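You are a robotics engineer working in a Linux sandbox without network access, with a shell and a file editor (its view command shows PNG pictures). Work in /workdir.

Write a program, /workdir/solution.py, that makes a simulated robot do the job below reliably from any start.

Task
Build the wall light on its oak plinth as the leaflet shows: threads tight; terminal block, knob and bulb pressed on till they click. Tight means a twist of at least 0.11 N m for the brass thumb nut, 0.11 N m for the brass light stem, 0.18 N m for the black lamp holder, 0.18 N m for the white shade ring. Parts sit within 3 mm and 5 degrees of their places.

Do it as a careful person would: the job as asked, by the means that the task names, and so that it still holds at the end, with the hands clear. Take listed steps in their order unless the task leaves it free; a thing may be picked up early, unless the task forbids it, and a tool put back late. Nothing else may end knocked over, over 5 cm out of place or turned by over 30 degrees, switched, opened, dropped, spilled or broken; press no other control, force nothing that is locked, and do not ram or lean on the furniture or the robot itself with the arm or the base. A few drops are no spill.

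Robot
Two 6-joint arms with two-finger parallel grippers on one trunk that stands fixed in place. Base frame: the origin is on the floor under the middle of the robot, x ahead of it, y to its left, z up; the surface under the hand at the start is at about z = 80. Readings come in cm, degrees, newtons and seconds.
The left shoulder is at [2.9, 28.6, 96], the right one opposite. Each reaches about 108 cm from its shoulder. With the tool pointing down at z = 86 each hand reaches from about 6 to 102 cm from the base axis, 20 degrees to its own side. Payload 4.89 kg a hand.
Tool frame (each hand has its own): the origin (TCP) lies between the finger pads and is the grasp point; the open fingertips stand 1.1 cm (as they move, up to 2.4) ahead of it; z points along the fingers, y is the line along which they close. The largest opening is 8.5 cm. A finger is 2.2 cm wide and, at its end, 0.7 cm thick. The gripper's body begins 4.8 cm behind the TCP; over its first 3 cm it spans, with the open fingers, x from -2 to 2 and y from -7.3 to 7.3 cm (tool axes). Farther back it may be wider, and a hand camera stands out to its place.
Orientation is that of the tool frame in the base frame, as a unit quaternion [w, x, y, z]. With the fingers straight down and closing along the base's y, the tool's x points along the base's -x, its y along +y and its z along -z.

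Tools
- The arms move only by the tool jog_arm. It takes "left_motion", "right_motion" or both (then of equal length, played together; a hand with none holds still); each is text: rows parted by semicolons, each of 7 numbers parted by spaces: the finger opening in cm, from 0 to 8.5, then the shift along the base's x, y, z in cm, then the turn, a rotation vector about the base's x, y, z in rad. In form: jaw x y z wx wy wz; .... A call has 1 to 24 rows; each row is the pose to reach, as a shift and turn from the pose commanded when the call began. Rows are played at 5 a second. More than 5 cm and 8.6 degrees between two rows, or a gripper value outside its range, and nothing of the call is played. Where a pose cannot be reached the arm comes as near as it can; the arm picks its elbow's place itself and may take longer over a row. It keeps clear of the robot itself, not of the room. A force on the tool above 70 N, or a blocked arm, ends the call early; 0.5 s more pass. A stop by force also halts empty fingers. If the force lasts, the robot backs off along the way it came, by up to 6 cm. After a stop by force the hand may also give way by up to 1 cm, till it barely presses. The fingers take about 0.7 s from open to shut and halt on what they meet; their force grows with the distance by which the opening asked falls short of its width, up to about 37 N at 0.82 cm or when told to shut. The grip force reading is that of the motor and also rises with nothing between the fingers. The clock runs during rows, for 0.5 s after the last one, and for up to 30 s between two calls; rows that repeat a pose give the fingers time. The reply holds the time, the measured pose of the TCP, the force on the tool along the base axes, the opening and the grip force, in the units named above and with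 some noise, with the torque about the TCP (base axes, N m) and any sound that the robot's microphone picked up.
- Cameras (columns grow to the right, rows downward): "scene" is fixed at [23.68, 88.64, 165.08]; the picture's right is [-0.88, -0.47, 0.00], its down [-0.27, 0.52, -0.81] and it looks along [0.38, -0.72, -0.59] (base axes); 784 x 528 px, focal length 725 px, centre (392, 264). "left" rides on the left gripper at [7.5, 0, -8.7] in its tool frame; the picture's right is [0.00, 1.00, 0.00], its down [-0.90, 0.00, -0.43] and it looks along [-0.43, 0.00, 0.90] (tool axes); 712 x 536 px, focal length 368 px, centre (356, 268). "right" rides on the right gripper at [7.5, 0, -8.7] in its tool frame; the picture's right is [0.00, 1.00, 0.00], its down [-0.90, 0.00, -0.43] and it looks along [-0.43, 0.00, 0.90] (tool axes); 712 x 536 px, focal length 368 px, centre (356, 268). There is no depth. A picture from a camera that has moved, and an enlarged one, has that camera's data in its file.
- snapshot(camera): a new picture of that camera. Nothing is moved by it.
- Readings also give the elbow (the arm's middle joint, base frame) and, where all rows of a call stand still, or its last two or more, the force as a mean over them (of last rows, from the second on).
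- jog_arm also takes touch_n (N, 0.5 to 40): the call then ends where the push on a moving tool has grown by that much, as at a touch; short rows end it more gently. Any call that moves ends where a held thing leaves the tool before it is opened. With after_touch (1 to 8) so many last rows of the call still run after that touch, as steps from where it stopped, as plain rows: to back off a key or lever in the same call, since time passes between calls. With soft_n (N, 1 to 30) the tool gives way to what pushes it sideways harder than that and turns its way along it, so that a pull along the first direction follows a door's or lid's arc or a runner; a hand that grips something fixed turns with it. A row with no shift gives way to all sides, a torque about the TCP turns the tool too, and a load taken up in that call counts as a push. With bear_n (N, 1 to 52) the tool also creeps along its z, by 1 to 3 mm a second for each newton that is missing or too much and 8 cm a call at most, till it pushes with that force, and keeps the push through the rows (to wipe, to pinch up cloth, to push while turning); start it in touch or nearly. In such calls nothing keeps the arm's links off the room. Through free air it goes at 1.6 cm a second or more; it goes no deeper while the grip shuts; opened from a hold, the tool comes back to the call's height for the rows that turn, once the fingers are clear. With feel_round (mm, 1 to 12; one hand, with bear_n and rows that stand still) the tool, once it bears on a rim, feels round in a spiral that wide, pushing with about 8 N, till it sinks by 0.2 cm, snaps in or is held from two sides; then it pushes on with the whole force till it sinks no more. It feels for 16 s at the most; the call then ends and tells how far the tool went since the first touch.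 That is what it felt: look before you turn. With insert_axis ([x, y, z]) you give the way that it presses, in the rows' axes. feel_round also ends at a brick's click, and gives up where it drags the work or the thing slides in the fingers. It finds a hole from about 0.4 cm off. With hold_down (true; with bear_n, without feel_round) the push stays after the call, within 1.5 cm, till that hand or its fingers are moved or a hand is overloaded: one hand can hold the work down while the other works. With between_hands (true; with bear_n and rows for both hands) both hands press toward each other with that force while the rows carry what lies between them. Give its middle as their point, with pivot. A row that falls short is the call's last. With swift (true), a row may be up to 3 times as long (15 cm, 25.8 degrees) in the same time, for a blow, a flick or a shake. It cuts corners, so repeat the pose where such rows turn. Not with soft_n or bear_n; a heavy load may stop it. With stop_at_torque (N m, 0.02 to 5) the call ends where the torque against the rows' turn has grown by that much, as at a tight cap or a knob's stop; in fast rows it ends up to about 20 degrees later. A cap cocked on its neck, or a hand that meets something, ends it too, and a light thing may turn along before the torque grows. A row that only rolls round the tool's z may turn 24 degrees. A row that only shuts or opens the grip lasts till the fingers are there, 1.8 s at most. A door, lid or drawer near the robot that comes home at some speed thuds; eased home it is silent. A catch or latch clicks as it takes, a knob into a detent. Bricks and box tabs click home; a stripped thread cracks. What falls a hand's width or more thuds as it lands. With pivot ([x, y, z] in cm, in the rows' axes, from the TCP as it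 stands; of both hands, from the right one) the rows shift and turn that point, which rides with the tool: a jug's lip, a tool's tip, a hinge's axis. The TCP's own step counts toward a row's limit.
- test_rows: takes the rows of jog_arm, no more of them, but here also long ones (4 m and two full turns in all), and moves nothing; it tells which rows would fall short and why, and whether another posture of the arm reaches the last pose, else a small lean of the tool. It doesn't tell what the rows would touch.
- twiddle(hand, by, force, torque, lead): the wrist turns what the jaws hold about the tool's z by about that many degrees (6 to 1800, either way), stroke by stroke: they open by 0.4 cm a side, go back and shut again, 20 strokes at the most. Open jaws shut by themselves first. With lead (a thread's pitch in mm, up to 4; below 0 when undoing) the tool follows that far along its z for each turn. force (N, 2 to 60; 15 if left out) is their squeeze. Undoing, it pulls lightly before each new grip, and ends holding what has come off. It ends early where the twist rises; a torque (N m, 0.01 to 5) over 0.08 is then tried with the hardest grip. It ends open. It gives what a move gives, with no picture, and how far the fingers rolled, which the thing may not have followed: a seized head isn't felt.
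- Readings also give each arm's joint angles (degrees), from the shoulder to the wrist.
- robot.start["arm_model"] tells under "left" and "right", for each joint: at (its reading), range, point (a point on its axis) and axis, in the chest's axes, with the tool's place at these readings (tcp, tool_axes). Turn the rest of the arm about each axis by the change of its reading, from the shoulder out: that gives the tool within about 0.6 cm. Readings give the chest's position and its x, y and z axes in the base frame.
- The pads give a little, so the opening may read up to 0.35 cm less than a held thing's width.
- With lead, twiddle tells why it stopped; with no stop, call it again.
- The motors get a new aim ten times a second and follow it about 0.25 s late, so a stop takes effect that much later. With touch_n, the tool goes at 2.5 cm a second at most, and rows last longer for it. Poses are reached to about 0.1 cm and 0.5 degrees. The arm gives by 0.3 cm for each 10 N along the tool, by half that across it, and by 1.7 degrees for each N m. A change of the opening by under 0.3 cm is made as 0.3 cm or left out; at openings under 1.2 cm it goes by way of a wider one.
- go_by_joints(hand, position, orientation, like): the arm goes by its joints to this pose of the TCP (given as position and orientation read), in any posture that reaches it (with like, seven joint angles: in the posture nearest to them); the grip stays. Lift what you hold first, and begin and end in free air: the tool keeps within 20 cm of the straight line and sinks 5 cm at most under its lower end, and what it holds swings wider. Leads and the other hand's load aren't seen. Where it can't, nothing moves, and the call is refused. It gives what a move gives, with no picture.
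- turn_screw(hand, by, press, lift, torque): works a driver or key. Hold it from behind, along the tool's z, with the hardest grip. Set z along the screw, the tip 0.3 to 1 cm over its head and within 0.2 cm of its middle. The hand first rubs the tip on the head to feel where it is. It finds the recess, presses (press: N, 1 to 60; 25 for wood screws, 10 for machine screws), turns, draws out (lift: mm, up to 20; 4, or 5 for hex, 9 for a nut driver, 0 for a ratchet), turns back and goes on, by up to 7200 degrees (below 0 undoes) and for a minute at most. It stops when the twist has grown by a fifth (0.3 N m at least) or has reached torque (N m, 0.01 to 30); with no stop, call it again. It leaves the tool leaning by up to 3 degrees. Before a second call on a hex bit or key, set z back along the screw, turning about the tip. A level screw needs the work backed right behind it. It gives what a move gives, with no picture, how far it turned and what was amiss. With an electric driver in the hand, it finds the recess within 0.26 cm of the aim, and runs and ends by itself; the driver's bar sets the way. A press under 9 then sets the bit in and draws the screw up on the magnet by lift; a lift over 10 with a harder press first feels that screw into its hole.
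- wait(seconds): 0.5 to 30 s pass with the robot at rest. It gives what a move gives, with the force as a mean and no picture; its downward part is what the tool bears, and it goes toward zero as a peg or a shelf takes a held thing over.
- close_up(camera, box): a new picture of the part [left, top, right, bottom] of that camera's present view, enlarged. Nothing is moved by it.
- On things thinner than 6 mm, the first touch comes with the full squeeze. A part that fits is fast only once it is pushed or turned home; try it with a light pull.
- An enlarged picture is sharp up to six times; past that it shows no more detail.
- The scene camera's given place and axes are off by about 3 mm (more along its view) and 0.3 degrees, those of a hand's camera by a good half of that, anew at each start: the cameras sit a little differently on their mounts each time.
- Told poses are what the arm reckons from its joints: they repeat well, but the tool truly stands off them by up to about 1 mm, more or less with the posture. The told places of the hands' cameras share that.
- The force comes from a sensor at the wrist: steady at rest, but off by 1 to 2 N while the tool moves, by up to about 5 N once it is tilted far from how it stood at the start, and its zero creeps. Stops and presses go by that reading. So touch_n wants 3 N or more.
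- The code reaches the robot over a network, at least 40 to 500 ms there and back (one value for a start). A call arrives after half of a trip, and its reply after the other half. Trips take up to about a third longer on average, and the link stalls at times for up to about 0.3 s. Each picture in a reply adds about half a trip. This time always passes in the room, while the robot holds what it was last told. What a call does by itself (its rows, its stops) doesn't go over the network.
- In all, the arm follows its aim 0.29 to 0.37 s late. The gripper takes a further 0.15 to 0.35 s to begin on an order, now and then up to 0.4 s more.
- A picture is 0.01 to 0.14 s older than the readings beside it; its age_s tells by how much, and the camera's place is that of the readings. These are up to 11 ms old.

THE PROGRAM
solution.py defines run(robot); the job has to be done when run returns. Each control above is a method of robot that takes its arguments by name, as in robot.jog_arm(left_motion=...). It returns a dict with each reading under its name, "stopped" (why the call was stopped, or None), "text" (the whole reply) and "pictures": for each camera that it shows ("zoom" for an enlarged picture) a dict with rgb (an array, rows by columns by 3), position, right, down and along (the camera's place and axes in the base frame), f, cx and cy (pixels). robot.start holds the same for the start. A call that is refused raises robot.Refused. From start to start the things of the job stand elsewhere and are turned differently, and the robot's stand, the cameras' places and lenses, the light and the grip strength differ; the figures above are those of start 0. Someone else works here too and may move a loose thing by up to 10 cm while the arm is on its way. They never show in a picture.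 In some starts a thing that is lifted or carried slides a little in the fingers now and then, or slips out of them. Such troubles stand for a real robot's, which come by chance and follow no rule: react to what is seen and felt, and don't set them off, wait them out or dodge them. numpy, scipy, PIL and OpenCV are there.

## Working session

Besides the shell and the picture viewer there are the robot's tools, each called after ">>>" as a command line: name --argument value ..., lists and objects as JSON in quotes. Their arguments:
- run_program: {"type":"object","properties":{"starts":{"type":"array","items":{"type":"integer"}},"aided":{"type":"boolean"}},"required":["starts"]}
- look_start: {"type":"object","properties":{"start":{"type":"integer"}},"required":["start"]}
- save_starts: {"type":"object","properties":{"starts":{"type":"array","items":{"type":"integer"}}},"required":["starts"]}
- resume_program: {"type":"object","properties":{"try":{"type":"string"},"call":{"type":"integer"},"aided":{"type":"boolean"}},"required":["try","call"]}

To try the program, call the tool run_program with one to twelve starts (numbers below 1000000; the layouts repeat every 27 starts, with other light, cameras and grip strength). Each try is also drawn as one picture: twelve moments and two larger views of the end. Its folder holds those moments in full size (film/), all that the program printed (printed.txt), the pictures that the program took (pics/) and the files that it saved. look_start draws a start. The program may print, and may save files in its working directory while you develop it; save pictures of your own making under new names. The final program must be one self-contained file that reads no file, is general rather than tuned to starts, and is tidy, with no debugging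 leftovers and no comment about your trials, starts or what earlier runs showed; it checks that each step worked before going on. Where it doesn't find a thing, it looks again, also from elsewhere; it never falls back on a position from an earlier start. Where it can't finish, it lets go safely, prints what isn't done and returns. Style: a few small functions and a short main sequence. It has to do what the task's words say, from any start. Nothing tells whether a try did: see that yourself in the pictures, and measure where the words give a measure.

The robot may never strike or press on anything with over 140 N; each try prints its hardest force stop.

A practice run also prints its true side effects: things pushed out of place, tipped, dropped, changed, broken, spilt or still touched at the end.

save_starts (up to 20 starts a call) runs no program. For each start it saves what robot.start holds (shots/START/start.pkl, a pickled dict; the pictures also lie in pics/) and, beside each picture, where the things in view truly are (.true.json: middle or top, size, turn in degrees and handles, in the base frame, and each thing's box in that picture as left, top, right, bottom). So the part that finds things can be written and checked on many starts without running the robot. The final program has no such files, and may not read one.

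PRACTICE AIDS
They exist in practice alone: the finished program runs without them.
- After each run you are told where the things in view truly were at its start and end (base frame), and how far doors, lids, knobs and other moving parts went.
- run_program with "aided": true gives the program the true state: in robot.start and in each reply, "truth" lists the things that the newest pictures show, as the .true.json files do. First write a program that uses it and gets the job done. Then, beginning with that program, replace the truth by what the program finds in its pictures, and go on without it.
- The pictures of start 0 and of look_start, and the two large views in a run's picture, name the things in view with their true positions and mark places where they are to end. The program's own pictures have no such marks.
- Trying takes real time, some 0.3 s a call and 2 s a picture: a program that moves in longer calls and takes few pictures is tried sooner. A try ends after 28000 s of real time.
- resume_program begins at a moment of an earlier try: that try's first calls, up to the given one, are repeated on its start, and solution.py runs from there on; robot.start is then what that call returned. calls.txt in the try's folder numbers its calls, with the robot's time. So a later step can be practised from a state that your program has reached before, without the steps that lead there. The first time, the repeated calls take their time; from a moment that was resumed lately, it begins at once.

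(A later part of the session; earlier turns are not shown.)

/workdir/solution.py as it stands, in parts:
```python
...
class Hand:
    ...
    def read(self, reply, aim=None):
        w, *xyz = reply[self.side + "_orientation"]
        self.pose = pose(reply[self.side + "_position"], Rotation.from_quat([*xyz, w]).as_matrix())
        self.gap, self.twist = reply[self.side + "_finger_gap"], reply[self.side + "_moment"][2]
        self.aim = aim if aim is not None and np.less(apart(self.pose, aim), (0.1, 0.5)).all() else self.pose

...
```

View /tmp/m.png

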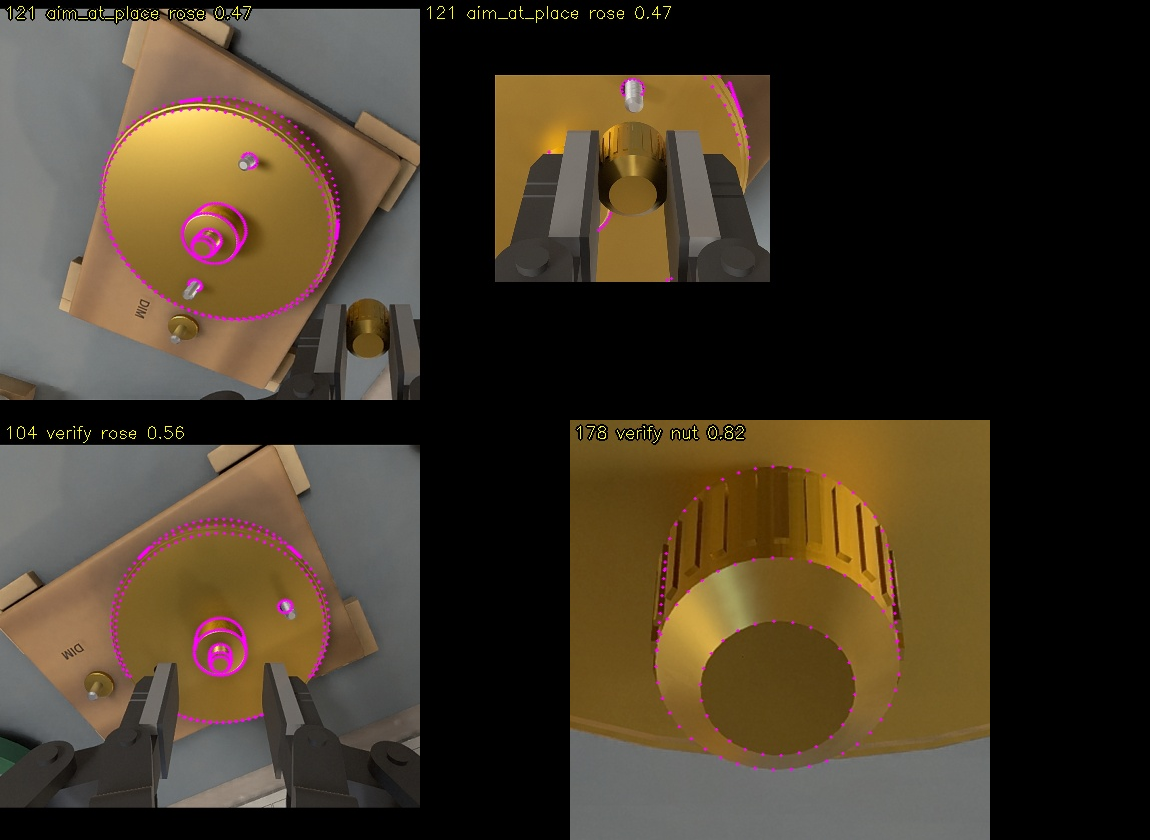

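```bash
cd /workdir; cat dev/p3_vision.py dev/p5_find.py; sed -n 1,128p dev/p2_shapes.py
```

```text
from p2_shapes import *
# ---------------------------------------------------------------- fitting shapes to pictures

Match = namedtuple("Match", "pose score length")


class View:
    """A picture, its camera's pose, and the shapes (with their poses) that may stand in the way."""

    def __init__(self, rgb, camera, f, centre, screens=()):
        self.rgb, self.camera, self.f, self.centre, self.screens = rgb, camera, f, np.asarray(centre), list(screens)
        self.eye, self.blurred = camera[:3, 3], {}

    def behind(self, screens):
        """The same view with more things in the way."""
        view = View(self.rgb, self.camera, self.f, self.centre, self.screens + screens)
        view.blurred = self.blurred
        return view

    def project(self, points):
        local = (points - self.eye) @ self.camera[:3, :3]
        depth = np.maximum(local[..., 2], 1e-3)
        return self.centre + self.f * local[..., :2] / depth[..., None], depth

    def shows(self, points):
        pixels, depth = self.project(points)
        seen = (depth > 1) & (pixels > 2).all(-1) & (pixels < np.subtract(self.rgb.shape[1::-1], 3)).all(-1)
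        for shape, frame in self.screens:
            seen[seen] = ~shape.hides(carry(inv(frame), points[seen]), carry(inv(frame), self.eye))
        return seen

    def edges(self, shape, frame):
        points, pieces = shape.edges(carry(inv(frame), self.eye))
        return carry(frame, points), pieces @ frame[:3, :3].T

    def sample(self, pixels, blur):
        """Brightness, redness and yellowness, on a log scale, at the pixels."""
        level = max(0, int(round(2 * np.log2(max(blur, 0.1) / 0.8))))
        if level not in self.blurred:
            r, g, b = np.log(cv2.GaussianBlur(self.rgb.astype(np.float32), (0, 0), 0.8 * 2 ** (level / 2)) + 20).transpose(2, 0, 1)
            self.blurred[level] = np.dstack([(r + g + b) / 3, r - g, (r + g) / 2 - b])
        return cv2.remap(self.blurred[level], pixels.astype(np.float32), None, cv2.INTER_LINEAR, borderMode=cv2.BORDER_REPLICATE)


def edge_offsets(view, shape, frame, reach):
    """For each seen edge point: how it moves with the pose, the picture's edges nearby, their strengths, and its length."""
    points, pieces = view.edges(shape, frame)
    seen = view.shows(points)
    if seen.sum() < 8:
        return np.zeros((0, 6)), np.zeros((0, 4)), np.zeros((0, 4)), np.zeros((0, 1))
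    points, pieces = points[seen], pieces[seen]
    pixels, depth = view.project(points)
    across = np.cross(pieces, unit(points - view.eye))
    length, across = np.linalg.norm(across, axis=1, keepdims=True), unit(across)
    way = unit((view.project(points + 0.1 * pieces)[0] - pixels)[:, ::-1] * [1, -1])
    scale = ((view.project(points + 0.01 * across)[0] - pixels) * way).sum(1) / 0.01
    step = max(reach / 12, 0.7 * np.median(depth) / view.f)
    offsets = np.arange(-14, 15) * step
    strip = view.sample(pixels[:, None] + (way * scale[:, None])[:, None] * offsets[:, None], 0.7 * step * np.median(abs(scale)))
    slope = np.linalg.norm(strip[:, 2:] - strip[:, :-2], axis=2)
    left, mid, right = slope[:, :-2], slope[:, 1:-1], slope[:, 2:]
    peaks = np.where((mid >= left) & (mid > right), mid, 0)
    places = offsets[2:-2] + step * np.clip(0.5 * (left - right) / np.minimum(left - 2 * mid + right, -1e-6), -0.5, 0.5)
    best = np.argsort(-peaks, axis=1)[:, :4]
    peaks, places = np.take_along_axis(peaks, best, 1), np.take_along_axis(places, best, 1)
    growth = np.hstack([across, np.cross(points - carry(frame, shape.middle), across)])
    return growth, places, peaks ** 2 / (peaks ** 2 + 0.06 ** 2) * (0.6 + 0.4 * peaks / (peaks[:, :1] + 1e-6)), length


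def fit(views, shape, guess, play, reach=0.5, finest=0.1, wobble=0.02):
    """The shape's pose near the guess, the share of its edges that the views confirm, and the length of those edges.

    The rows of play are the independent ways (shift in cm, turn in rad) by which the guess may be off;
    wobble is how far each camera may stand from its told place.
    """
    count, rng = len(play), np.random.default_rng(0)
    frame, drift = guess, np.zeros(count + 3 * len(views))
    for stage, reach in enumerate(np.geomspace(reach, finest, 1 + int(np.ceil(np.log(reach / finest) / np.log(2.2))))):
        found = [edge_offsets(v, shape, shifted(frame, wobble * d), reach) for v, d in zip(views, drift[count:].reshape(-1, 3))]
        growth, places, strength, length = map(np.vstack, zip(*found))
        if len(growth) < 20:
            return Match(guess, 0.0, 0.0)
        growth = np.hstack([growth @ play.T, wobble * block_diag(*[f[0][:, :3] for f in found])])
        steps = rng.normal(size=(24 if stage == 0 else 8, len(drift))) * np.minimum(1, 0.4 * reach / (abs(growth).max(0) + 1e-9))
        steps[0], steps[:, count:] = 0, 0
        for width in np.geomspace(reach / 3.5, reach / 6, 6):
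            miss = places - (steps @ growth.T)[..., None]
            match = strength * length / length.sum() * np.exp(-0.5 * (miss / width) ** 2)
            weight, pull = match.max(2), (match * miss).sum(2) / (match.sum(2) + 1e-12)
            stiffness = width ** 2 / 60
            normal = (growth.T * weight[:, None]) @ growth + stiffness * np.eye(len(drift))
            steps += np.linalg.solve(normal, ((weight * pull) @ growth - stiffness * (drift + steps))[..., None])[..., 0]
        best = np.argmax(weight.sum(1) - ((drift + steps) ** 2).sum(1) / 120)
        drift += steps[best]
        move, middle = steps[best, :count] @ play, carry(frame, shape.middle)
        frame = shifted(turned(frame, middle, move[3:], np.degrees(1)), move[:3])
    return Match(frame, weight[best].sum(), length.sum())


def freedom(shift, degrees, axes=np.eye(3), lever=np.zeros(3)):
    """The play for fit: shifts along, and turns about, the three axes; the lever leads from the pivot to the shape's middle."""
    shifts, turns = axes.T * np.reshape(shift, (-1, 1)), axes.T * np.radians(np.reshape(degrees, (-1, 1)))
    rows = np.block([[shifts, np.zeros((3, 3))], [np.cross(turns, lever), turns]])
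    return rows[rows.any(1)]


def edge_field(view, middle, step, half):
    """Edge strength in eight directions on a square of cells, step cm wide, and a function that tells a point's cell."""
    centre, depth = view.project(middle)
    cell = step * view.f / depth
    down, right = np.gradient(view.sample(centre + cell * np.mgrid[-half:half + 1, -half:half + 1].T, 0.6 * cell), axis=(0, 1))
    slopes = np.array([np.linalg.norm(np.cos(t) * down - np.sin(t) * right, axis=2) for t in np.arange(8) * np.pi / 8], np.float32)
    crisp = np.maximum(slopes - np.roll(slopes, 4, 0), 0) ** 2
    return crisp / (crisp + 0.035 ** 2), lambda points: (view.project(points)[0] - centre) / cell


def search(views, shape, attitudes, middle, span):
    """The shape in each attitude at its best place around the middle."""
    step = max(shape.size / 22, 0.07)
    shifts = np.mgrid[-span:span:step, -span:span:step, -span:span:2 * step].reshape(3, -1).T
    roam, rim, fields, found = int(2 * span / step), int(1.7 * shape.size / step), [], []
    for view in views:
        field, cells = edge_field(view, middle, step, roam + rim)
        windows = np.lib.stride_tricks.sliding_window_view(field, (2 * roam + 1,) * 2, (1, 2))
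        fields.append((view, windows, cells, np.clip(cells(middle + shifts) + roam, 0, 2 * roam).round().astype(int).T))
    for attitude in attitudes:
        frame, total, length = pose(middle) @ attitude @ pose(-shape.middle), 0, 1
        for view, windows, cells, (column, row) in fields:
            points, pieces = (a[::2] for a in view.edges(shape, frame))
            way = cells(points + pieces) - cells(points)
            x, y = np.clip(cells(points) + rim, 0, 2 * rim).round().astype(int).T
            lengths, directions = np.linalg.norm(way, axis=1), np.round(np.arctan2(way[:, 1], way[:, 0]) * 8 / np.pi).astype(int) % 8
            total = total + np.tensordot(lengths.astype(np.float32), windows[directions, y, x], 1)[row, column]
            length += lengths.sum()
        total = total * (carry(frame, shape.skin)[:, 2].min() + shifts[:, 2] > TABLE - 0.5)
        found.append(Match(shifted(frame, shifts[total.argmax()]), total.max() / length, length))
    return found


def merit(match, greed=0.4):
    """Ranks rival poses: well confirmed edges count, and by greed so does explaining more of them."""
    return (match.score - 0.15) * match.length ** greed


def attitudes(name, tilts):
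    """Ways in which a thing may be turned as it rests."""
    spins = dict(plinth=range(0, 360, 8), block=range(0, 180, 15)).get(name, [0])
    return [turn(Z, way) @ turn(Y, tilt) @ turn(Z, spin) for tilt in tilts for spin in (spins if tilt != 90 else {0, 90} & {*spins})
            for way in np.linspace(0, 360, max(1, round(24 * np.sin(np.radians(tilt)))), endpoint=False)]


def identify(views, name, middle, span, tilts, rivals=5, finest=0.1, wobble=0.02, greed=0.4):
    """The best pose of a thing that lies within span of the middle, tilted about as much as one of the tilts."""
    shape, tried, rank = SHAPES[name], [], functools.partial(merit, greed=greed)
    axes = [0, 2] if name in KEYED else [2]
    for frame, _, _ in sorted(search(views, shape, attitudes(name, tilts), middle, span), key=rank, reverse=True):
        if len(tried) < rivals and all(max(angle(frame[:3, k], other[:3, k]) for k in axes) > 22 for other in tried):
            tried.append(frame)
    swing = 8 * (len(tilts) > 1)
    return max((fit(views, shape, frame, freedom(0.4, (swing, swing, 8 * (name in KEYED)), frame[:3, :3]),
                    max(shape.size / 7, 2.5 * finest), finest, wobble) for frame in tried), key=rank)


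def line_up_holes(views, frame):
    """The rose's pose, turned so that its two holes lie on small dark spots."""
    frames = [frame @ turn(Z, spin) for spin in range(180)]
    holes, darkness = np.array([carry(option, [PLACES["nut1"], PLACES["nut2"]]) for option in frames]), 0
    for view in views:
        pixels, depth = view.project(holes)
        size = 0.32 * view.f / depth.mean()
        darkness += (view.sample(pixels, 1.5 * size) - view.sample(pixels, 0.4 * size))[..., 0] * view.shows(holes)
    return frames[np.tanh(darkness).sum(1).argmax()]


def settle(views, name, match):
    """Refines the pose of a part that stands upright on the table or the board; others just get their spin tidied."""
    shape, frame = SHAPES[name], line_up_holes(views, match.pose) if name == "rose" else match.pose
    level = pose(carry(frame, shape.middle)) @ turn(Z, heading(frame[:3, 0])) @ pose(-shape.middle)
    floors = TABLE + np.array([0, BOARD_TOP, PLINTH_TOP + PLACES["bulb"][2]])
    cap_hidden = name == "bulb" and abs(level[2, 3] - floors).min() < 0.5
    if angle(frame[:3, 2], Z) < 5 or cap_hidden:
        drop = min((floor - level[2, 3] for floor in (TABLE, TABLE + BOARD_TOP)), key=abs)
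        rests = abs(drop) < 0.3
        upright = fit(views, shape, shifted(level, rests * drop * Z), freedom((0.2, 0.2, 0.02 if rests else 0.2), (0, 0, 3 * (name in KEYED))), 0.25)
        if upright.score > 0.8 * match.score or cap_hidden:
            return upright.pose
    return frame if name in KEYED else frame @ turn(Z, heading(frame[2]))
from p4_hand import *
# ---------------------------------------------------------------- reading wide pictures

CELL = 0.25
GROUND = np.stack(np.meshgrid(np.arange(32, 104, CELL), np.arange(-64, 64, CELL), [TABLE + 1.8], indexing="ij"), -1)[:, :, 0]

# How each thing stands out from its surroundings: its colours (brightness, redness, yellowness), radius, hole and length.
Patch = namedtuple("Patch", "colours radius hole length", defaults=(0, 0))
BRASS, BLACK, WHITE = [(-0.6, 0.1, 0.6), (0, 0.3, 0.7)], [(-0.5, -0.05, -0.08)], [(0.25, 0, -0.03)]
PATCHES = dict(plinth=Patch([(0, 0.3, 0.45)], 8.5), rose=Patch(BRASS, 5.5), shade=Patch([(-0.5, -0.6, 0)], 7), cup=Patch(BRASS, 2.2),
               stem=Patch(BRASS, 0.9, length=4.4), holder=Patch(BLACK, 1.9), bulb=Patch(WHITE, 2.2), ring=Patch(WHITE, 2.1, hole=1.5),
               knob=Patch(BLACK, 1.4), block=Patch([(0.2, 0.5, 0.5), (0.4, 0.05, 0.05)], 0.9, length=1.2), nut=Patch(BRASS, 0.9))


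def contrast_filters(patch):
    """Filters that set a patch against its rim, one for each way that it may point."""
    x, y = np.mgrid[-48:49, -48:49] * CELL
    for t in np.arange(12 if patch.length else 1) * np.pi / 12:
        distance = np.hypot(np.maximum(abs(x * np.cos(t) + y * np.sin(t)) - patch.length / 2, 0), y * np.cos(t) - x * np.sin(t))
        inner = (distance >= patch.hole) & (distance <= patch.radius)
        outer = ~inner & (distance < 1.3 * patch.radius + 0.6)
        yield inner / inner.sum() - outer / outer.sum()


def spots(views, name):
    """Places where a patch of the thing's colour and size stands out, with how clearly, the clearest first."""
    patch, total, weights = PATCHES[name], 0, 0.2
    colours, width = np.array(patch.colours), 2 * patch.radius + patch.length / 2
    for view in views:
        seen = ndimage.binary_erosion(view.shows(GROUND[::4, ::4]), border_value=1)
        weight = np.kron(seen, np.ones((4, 4))) * unit(view.eye - GROUND)[..., 2] ** 6
        flat = np.clip((view.sample(view.project(GROUND)[0], 0.8) - [4.3, 0, 0]) * 80 + 128, 0, 255).astype(np.uint8)
        contrast = (flat.astype(np.float32) - cv2.medianBlur(flat, int(min(2.5 * width, 30) / CELL) | 1)) / 80
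        along = contrast @ unit(colours).T
        aside = np.sqrt(np.maximum((contrast ** 2).sum(2, keepdims=True) - along ** 2, 0))
        likeness = np.maximum((along - 0.7 * aside) / np.linalg.norm(colours, axis=1), 0).max(2)
        total, weights = total + weight * np.tanh(likeness), weights + weight
    clarity = np.max([cv2.filter2D(total / weights, -1, kernel) for kernel in contrast_filters(patch)], 0)
    peaks = (clarity == ndimage.maximum_filter(clarity, int(width / CELL))) & (clarity > 0.1)
    return sorted(zip(GROUND[peaks], clarity[peaks]), key=lambda spot: -spot[1])


def rough_match(views, name, place):
    """The thing's pose at a spot, from the nearest wide views."""
    around = place + 2 * np.array([X, -X, Y, -Y])
    views = sorted(views, key=lambda view: np.linalg.norm(view.eye - place) - 10 * view.shows(around).sum())[:4]
    tilts = dict(plinth=[0], rose=[0], shade=[0], bulb=[0, 70], stem=[0, 90], holder=[0, 90], block=[0, 25, 90]).get(name, [0, 20])
    span = 1.4 + SHAPES[name].size / 15
    return identify(views, name, place + 0.15 * SHAPES[name].high[2] * Z, span, tilts, rivals=2, finest=0.25, wobble=0.08)


def raised_points(left, right, known):
    """Points that stand above the table, from two pictures taken a sideways step apart; sight lines to known points are left out."""
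    lens, pad = np.array([[left.f, 0, left.centre[0]], [0, left.f, left.centre[1]], [0, 0, 1]]), 176
    aligned = cv2.warpPerspective(right.rgb, lens @ (inv(left.camera) @ right.camera)[:3, :3] @ inv(lens), left.rgb.shape[1::-1])
    pair = [np.pad((255 * (rgb / 255) ** 0.6).astype(np.uint8), ((0, 0), (pad, 0), (0, 0))) for rgb in (left.rgb, aligned)]
    matcher = cv2.StereoSGBM_create(16, pad - 16, 5, 400, 2400, 1, 31, 12, 150, 1, cv2.STEREO_SGBM_MODE_SGBM_3WAY)
    shift = matcher.compute(*pair)[:, pad:] / 16
    texture = abs(cv2.Sobel(cv2.GaussianBlur(pair[0][:, pad:], (0, 0), 1.2), cv2.CV_32F, 1, 0)).max(2)
    v, u = np.nonzero((shift > 16) & (texture > 10))
    depth = left.f * np.linalg.norm(right.eye - left.eye) / shift[v, u]
    points = carry(left.camera, np.column_stack([u, v, np.ones(len(u))]) @ inv(lens).T * depth[:, None])
    low = abs(points[:, 2] - TABLE) < 1.5
    points = points[points[:, 2] > np.median(np.r_[points[low, 2], TABLE]) + 1.5]
    for view in left, right:
        points = points[cKDTree(view.project(known)[0]).query(view.project(points)[0], distance_upper_bound=9)[0] > 8]
        for a, b in SIGNS:
            points = points[view.shows(points + 0.6 * (a * view.camera[:3, 0] + b * view.camera[:3, 1]))]
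    return points


def solid_points(points):
    """One point for each half centimetre of the larger clusters; stray points are left out."""
    cells = np.floor(points - points.min(0)).astype(int)
    counts = np.zeros(cells.max(0) + 1, int)
    np.add.at(counts, tuple(cells.T), 1)
    clusters = ndimage.label(counts > 3, np.ones((3, 3, 3)))[0]
    cluster = clusters[tuple(cells.T)]
    points = points[(cluster > 0) & (np.bincount(clusters.ravel())[cluster] > 45)]
    return points[np.unique(np.round(points * 2), axis=0, return_index=True)[1]]
from p1_geometry import *
# ---------------------------------------------------------------- shapes


def line_points(a, b):
    """Points along an edge, and the piece of it that each stands for."""
    count = int(np.clip(np.linalg.norm(b - a) / 0.12, 2, 30))
    return a + (np.arange(count)[:, None] + 0.5) / count * (b - a), np.tile((b - a) / count, (count, 1))


def circle_points(centre, radius, normal=Z):
    count = int(np.clip(2 * np.pi * radius / 0.12, 16, 90))
    t = np.linspace(0, 2 * np.pi, count, endpoint=False)[:, None]
    u = unit(np.cross(normal, X if abs(normal[0]) < 0.9 else Y))
    v = np.cross(normal, u)
    return centre + radius * (np.cos(t) * u + np.sin(t) * v), (np.cos(t) * v - np.sin(t) * u) * 2 * np.pi * radius / count


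class Turned:
    """A solid of revolution; its (radius, height) outline runs from the foot's middle to the top's."""

    def __init__(self, outline, at=(0, 0, 0)):
        self.outline, self.at = np.array(outline, float), np.array(at, float)
        radius, height = self.outline.max(0)
        self.low, self.high = self.at - [radius, radius, 0], self.at + [radius, radius, height]
        self.section = np.zeros((int(radius * 50) + 3, int(height * 50) + 3), np.uint8)
        cv2.fillPoly(self.section, [np.round(self.outline[:, ::-1] * 50 + [1, 0]).astype(np.int32)], 1)
        self.section = cv2.erode(self.section, np.ones((3, 3), np.uint8))
        self.rims = [circle_points(self.at + z * Z, r) for r, z in self.outline if r > 0]
        self.skin = np.vstack([circle_points(self.at + z * Z, r)[0][::2] for a, b in zip(self.outline, self.outline[1:])
                               for r, z in np.linspace(a, b, 2 + int(np.linalg.norm(b - a) / 0.4))])

    def holds(self, points):
        p = points - self.at
        r = np.minimum(np.hypot(p[..., 0], p[..., 1]) * 50 + 0.5, self.section.shape[0] - 1)
        z = np.clip(p[..., 2] * 50 + 1.5, 0, self.section.shape[1] - 1)
        return self.section[r.astype(int), z.astype(int)] > 0

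    def edges(self, eye):
        found, eye = list(self.rims), eye - self.at
        for (r0, z0), (r1, z1) in zip(self.outline, self.outline[1:]):
            if z1 - z0 > 0.15:
                cos = (r0 + (r1 - r0) / (z1 - z0) * (eye[2] - z0)) / max(np.hypot(*eye[:2]), 1e-6)
                for side in (-1, 1) if abs(cos) < 1 else ():
                    t = np.arctan2(eye[1], eye[0]) + side * np.arccos(cos)
                    out = np.array([np.cos(t), np.sin(t), 0])
                    found.append(line_points(self.at + r0 * out + z0 * Z, self.at + r1 * out + z1 * Z))
        return found


class Ball(Turned):
    def __init__(self, radius, centre):
        t = np.linspace(0, np.pi, 19)
        super().__init__(radius * np.column_stack([np.sin(t), 1 - np.cos(t)]), centre - radius * Z)
        self.radius, self.centre = radius, centre

    def edges(self, eye):
        sine, normal = self.radius / np.linalg.norm(eye - self.centre), unit(eye - self.centre)
        return [circle_points(self.centre + self.radius * sine * normal, self.radius * np.sqrt(1 - sine ** 2), normal)]


class Box:
    def __init__(self, size, at):
        self.low, self.high = np.subtract(at, np.multiply(size, [0.5, 0.5, 0])), np.add(at, np.multiply(size, [0.5, 0.5, 1]))
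        self.lines = [line_points(a, b) for a, b in itertools.combinations(corners(self), 2) if np.count_nonzero(a - b) == 1]

    @property
    def skin(self):
        grid = np.stack(np.meshgrid(*[np.linspace(a, b, 2 + int((b - a) / 0.4)) for a, b in zip(self.low, self.high)]), -1)
        return grid[~self.holds(grid)]

    def holds(self, points):
        return ((points > self.low + 0.02) & (points < self.high - 0.02)).all(-1)

    def edges(self, eye):
        return self.lines


class Marks:
    """Straight edges that hide nothing."""

    def __init__(self, ends):
        ends = np.array(ends, float)
        self.low, self.high, self.lines = ends.min((0, 1)), ends.max((0, 1)), [line_points(a, b) for a, b in ends]

    def holds(self, points):
        return np.zeros(points.shape[:-1], bool)

    def edges(self, eye):
        return self.lines


class Shape:
    """A rigid group of solids; its middle is that of its ball if it has one."""

    def __init__(self, *solids):
        self.solids = solids
        self.low, self.high = np.min([s.low for s in solids], 0), np.max([s.high for s in solids], 0)
        self.middle = getattr(solids[-1], "centre", (self.low + self.high) / 2)
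        self.size = np.linalg.norm(self.high - self.low) / 2

    def skin(self):
        return np.vstack([solid.skin for solid in self.solids])

    def radius(self):
        return np.linalg.norm(self.skin - self.middle, axis=1).max()

    def hides(self, points, eye):
        """Which of the points this shape screens from the eye."""
        hidden, rays = np.zeros(len(points), bool), unit(eye - points) + 1e-9
        for solid in self.solids:
            a, b = (solid.low - points) / rays, (solid.high - points) / rays
            near, far = np.maximum(np.minimum(a, b).max(1), 0.03), np.maximum(a, b).min(1)
            test = np.flatnonzero((far > near) & ~hidden)
            steps = near[test, None] + (far - near)[test, None] * np.linspace(0.01, 0.99, 48)
            hidden[test] = solid.holds(points[test, None] + steps[..., None] * rays[test, None]).any(1)
        return hidden

    def edges(self, eye):
        """Points on the edges and outlines that the eye sees, and the pieces that they stand for."""
        points, pieces = map(np.vstack, zip(*[e for solid in self.solids for e in solid.edges(eye)]))
        seen = ~self.hides(points, eye)
        return points[seen], pieces[seen]


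def corners(shape, margin=0.0):
```

```bash
cd /workdir; cat dev/build.py; python3 dev/build.py; python3 -m pyflakes solution.py 2>&1 | head; awk 'length>150' solution.py | wc -l; awk '{print length}' solution.py | sort -n | tail -3; grep -n -i -E "open\(|import os|pickle|start[0-9]|trial|debug|truth" solution.py; python3 - <<'EOF'
import ast,re
src=open('/workdir/solution.py').read(); t=ast.parse(src)
for n in ast.walk(t):
    if isinstance(n,(ast.FunctionDef,ast.ClassDef)):
        if len(re.findall(r'\b'+n.name+r'\b',src))<2: print('unused',n.name)
for n in t.body:
    if isinstance(n,ast.Assign):
        for x in ast.walk(n.targets[0]):
            if isinstance(x,ast.Name) and len(re.findall(r'\b'+x.id+r'\b',src))<2: print('unused',x.id)
print(sorted(((n.end_lineno-n.lineno+1,n.name) for n in ast.walk(t) if isinstance(n,ast.FunctionDef)),reverse=True)[:8])
EOF
```

```text
import sys,re,glob
src=''
for f in sorted(glob.glob('/workdir/dev/p[0-9]_*.py')):
    t=re.sub(r'^from p\d_\w+ import \*\n','',open(f).read(),flags=re.M)
    src+=('\n\n' if src else '')+t
if len(sys.argv)>1:
    src+='\n\n'+open('/workdir/dev/tail.py').read()
    for extra in sys.argv[2:]: src+='\n\n'+open('/workdir/dev/'+extra).read()
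open('/workdir/solution.py','w').write(src);compile(src,'solution.py','exec');print(src.count('\n'),'lines')
1385 lines
python3.13: No module named pyflakes
4
153
154
155
[(32, 'aim_at_place'), (28, 'fit'), (25, 'travel'), (25, 'best_grasp'), (23, 'edge_offsets'), (21, 'search'), (20, 'viewpoints'), (19, 'pick')]
```

```bash
cd /workdir; python3 dev/build.py; md5sum solution.py; cp solution.py dev/old/clean_v030.py; tail -12 solution.py
```

```text
1385 lines
5ae88d935b11e9652194c222812a7e78  solution.py
    return False


def run(robot):
    bench = Bench(robot)
    for hand in bench.hands:
        hand.calibrate()
    done = all(complete(bench, label) for label in STEPS)
    with contextlib.suppress(Mishap):
        free_hands(bench)
        take_turn(bench, None)
    print("The wall light is built." if done else "Not done: " + ", ".join(label for label in STEPS if label not in bench.built))
```

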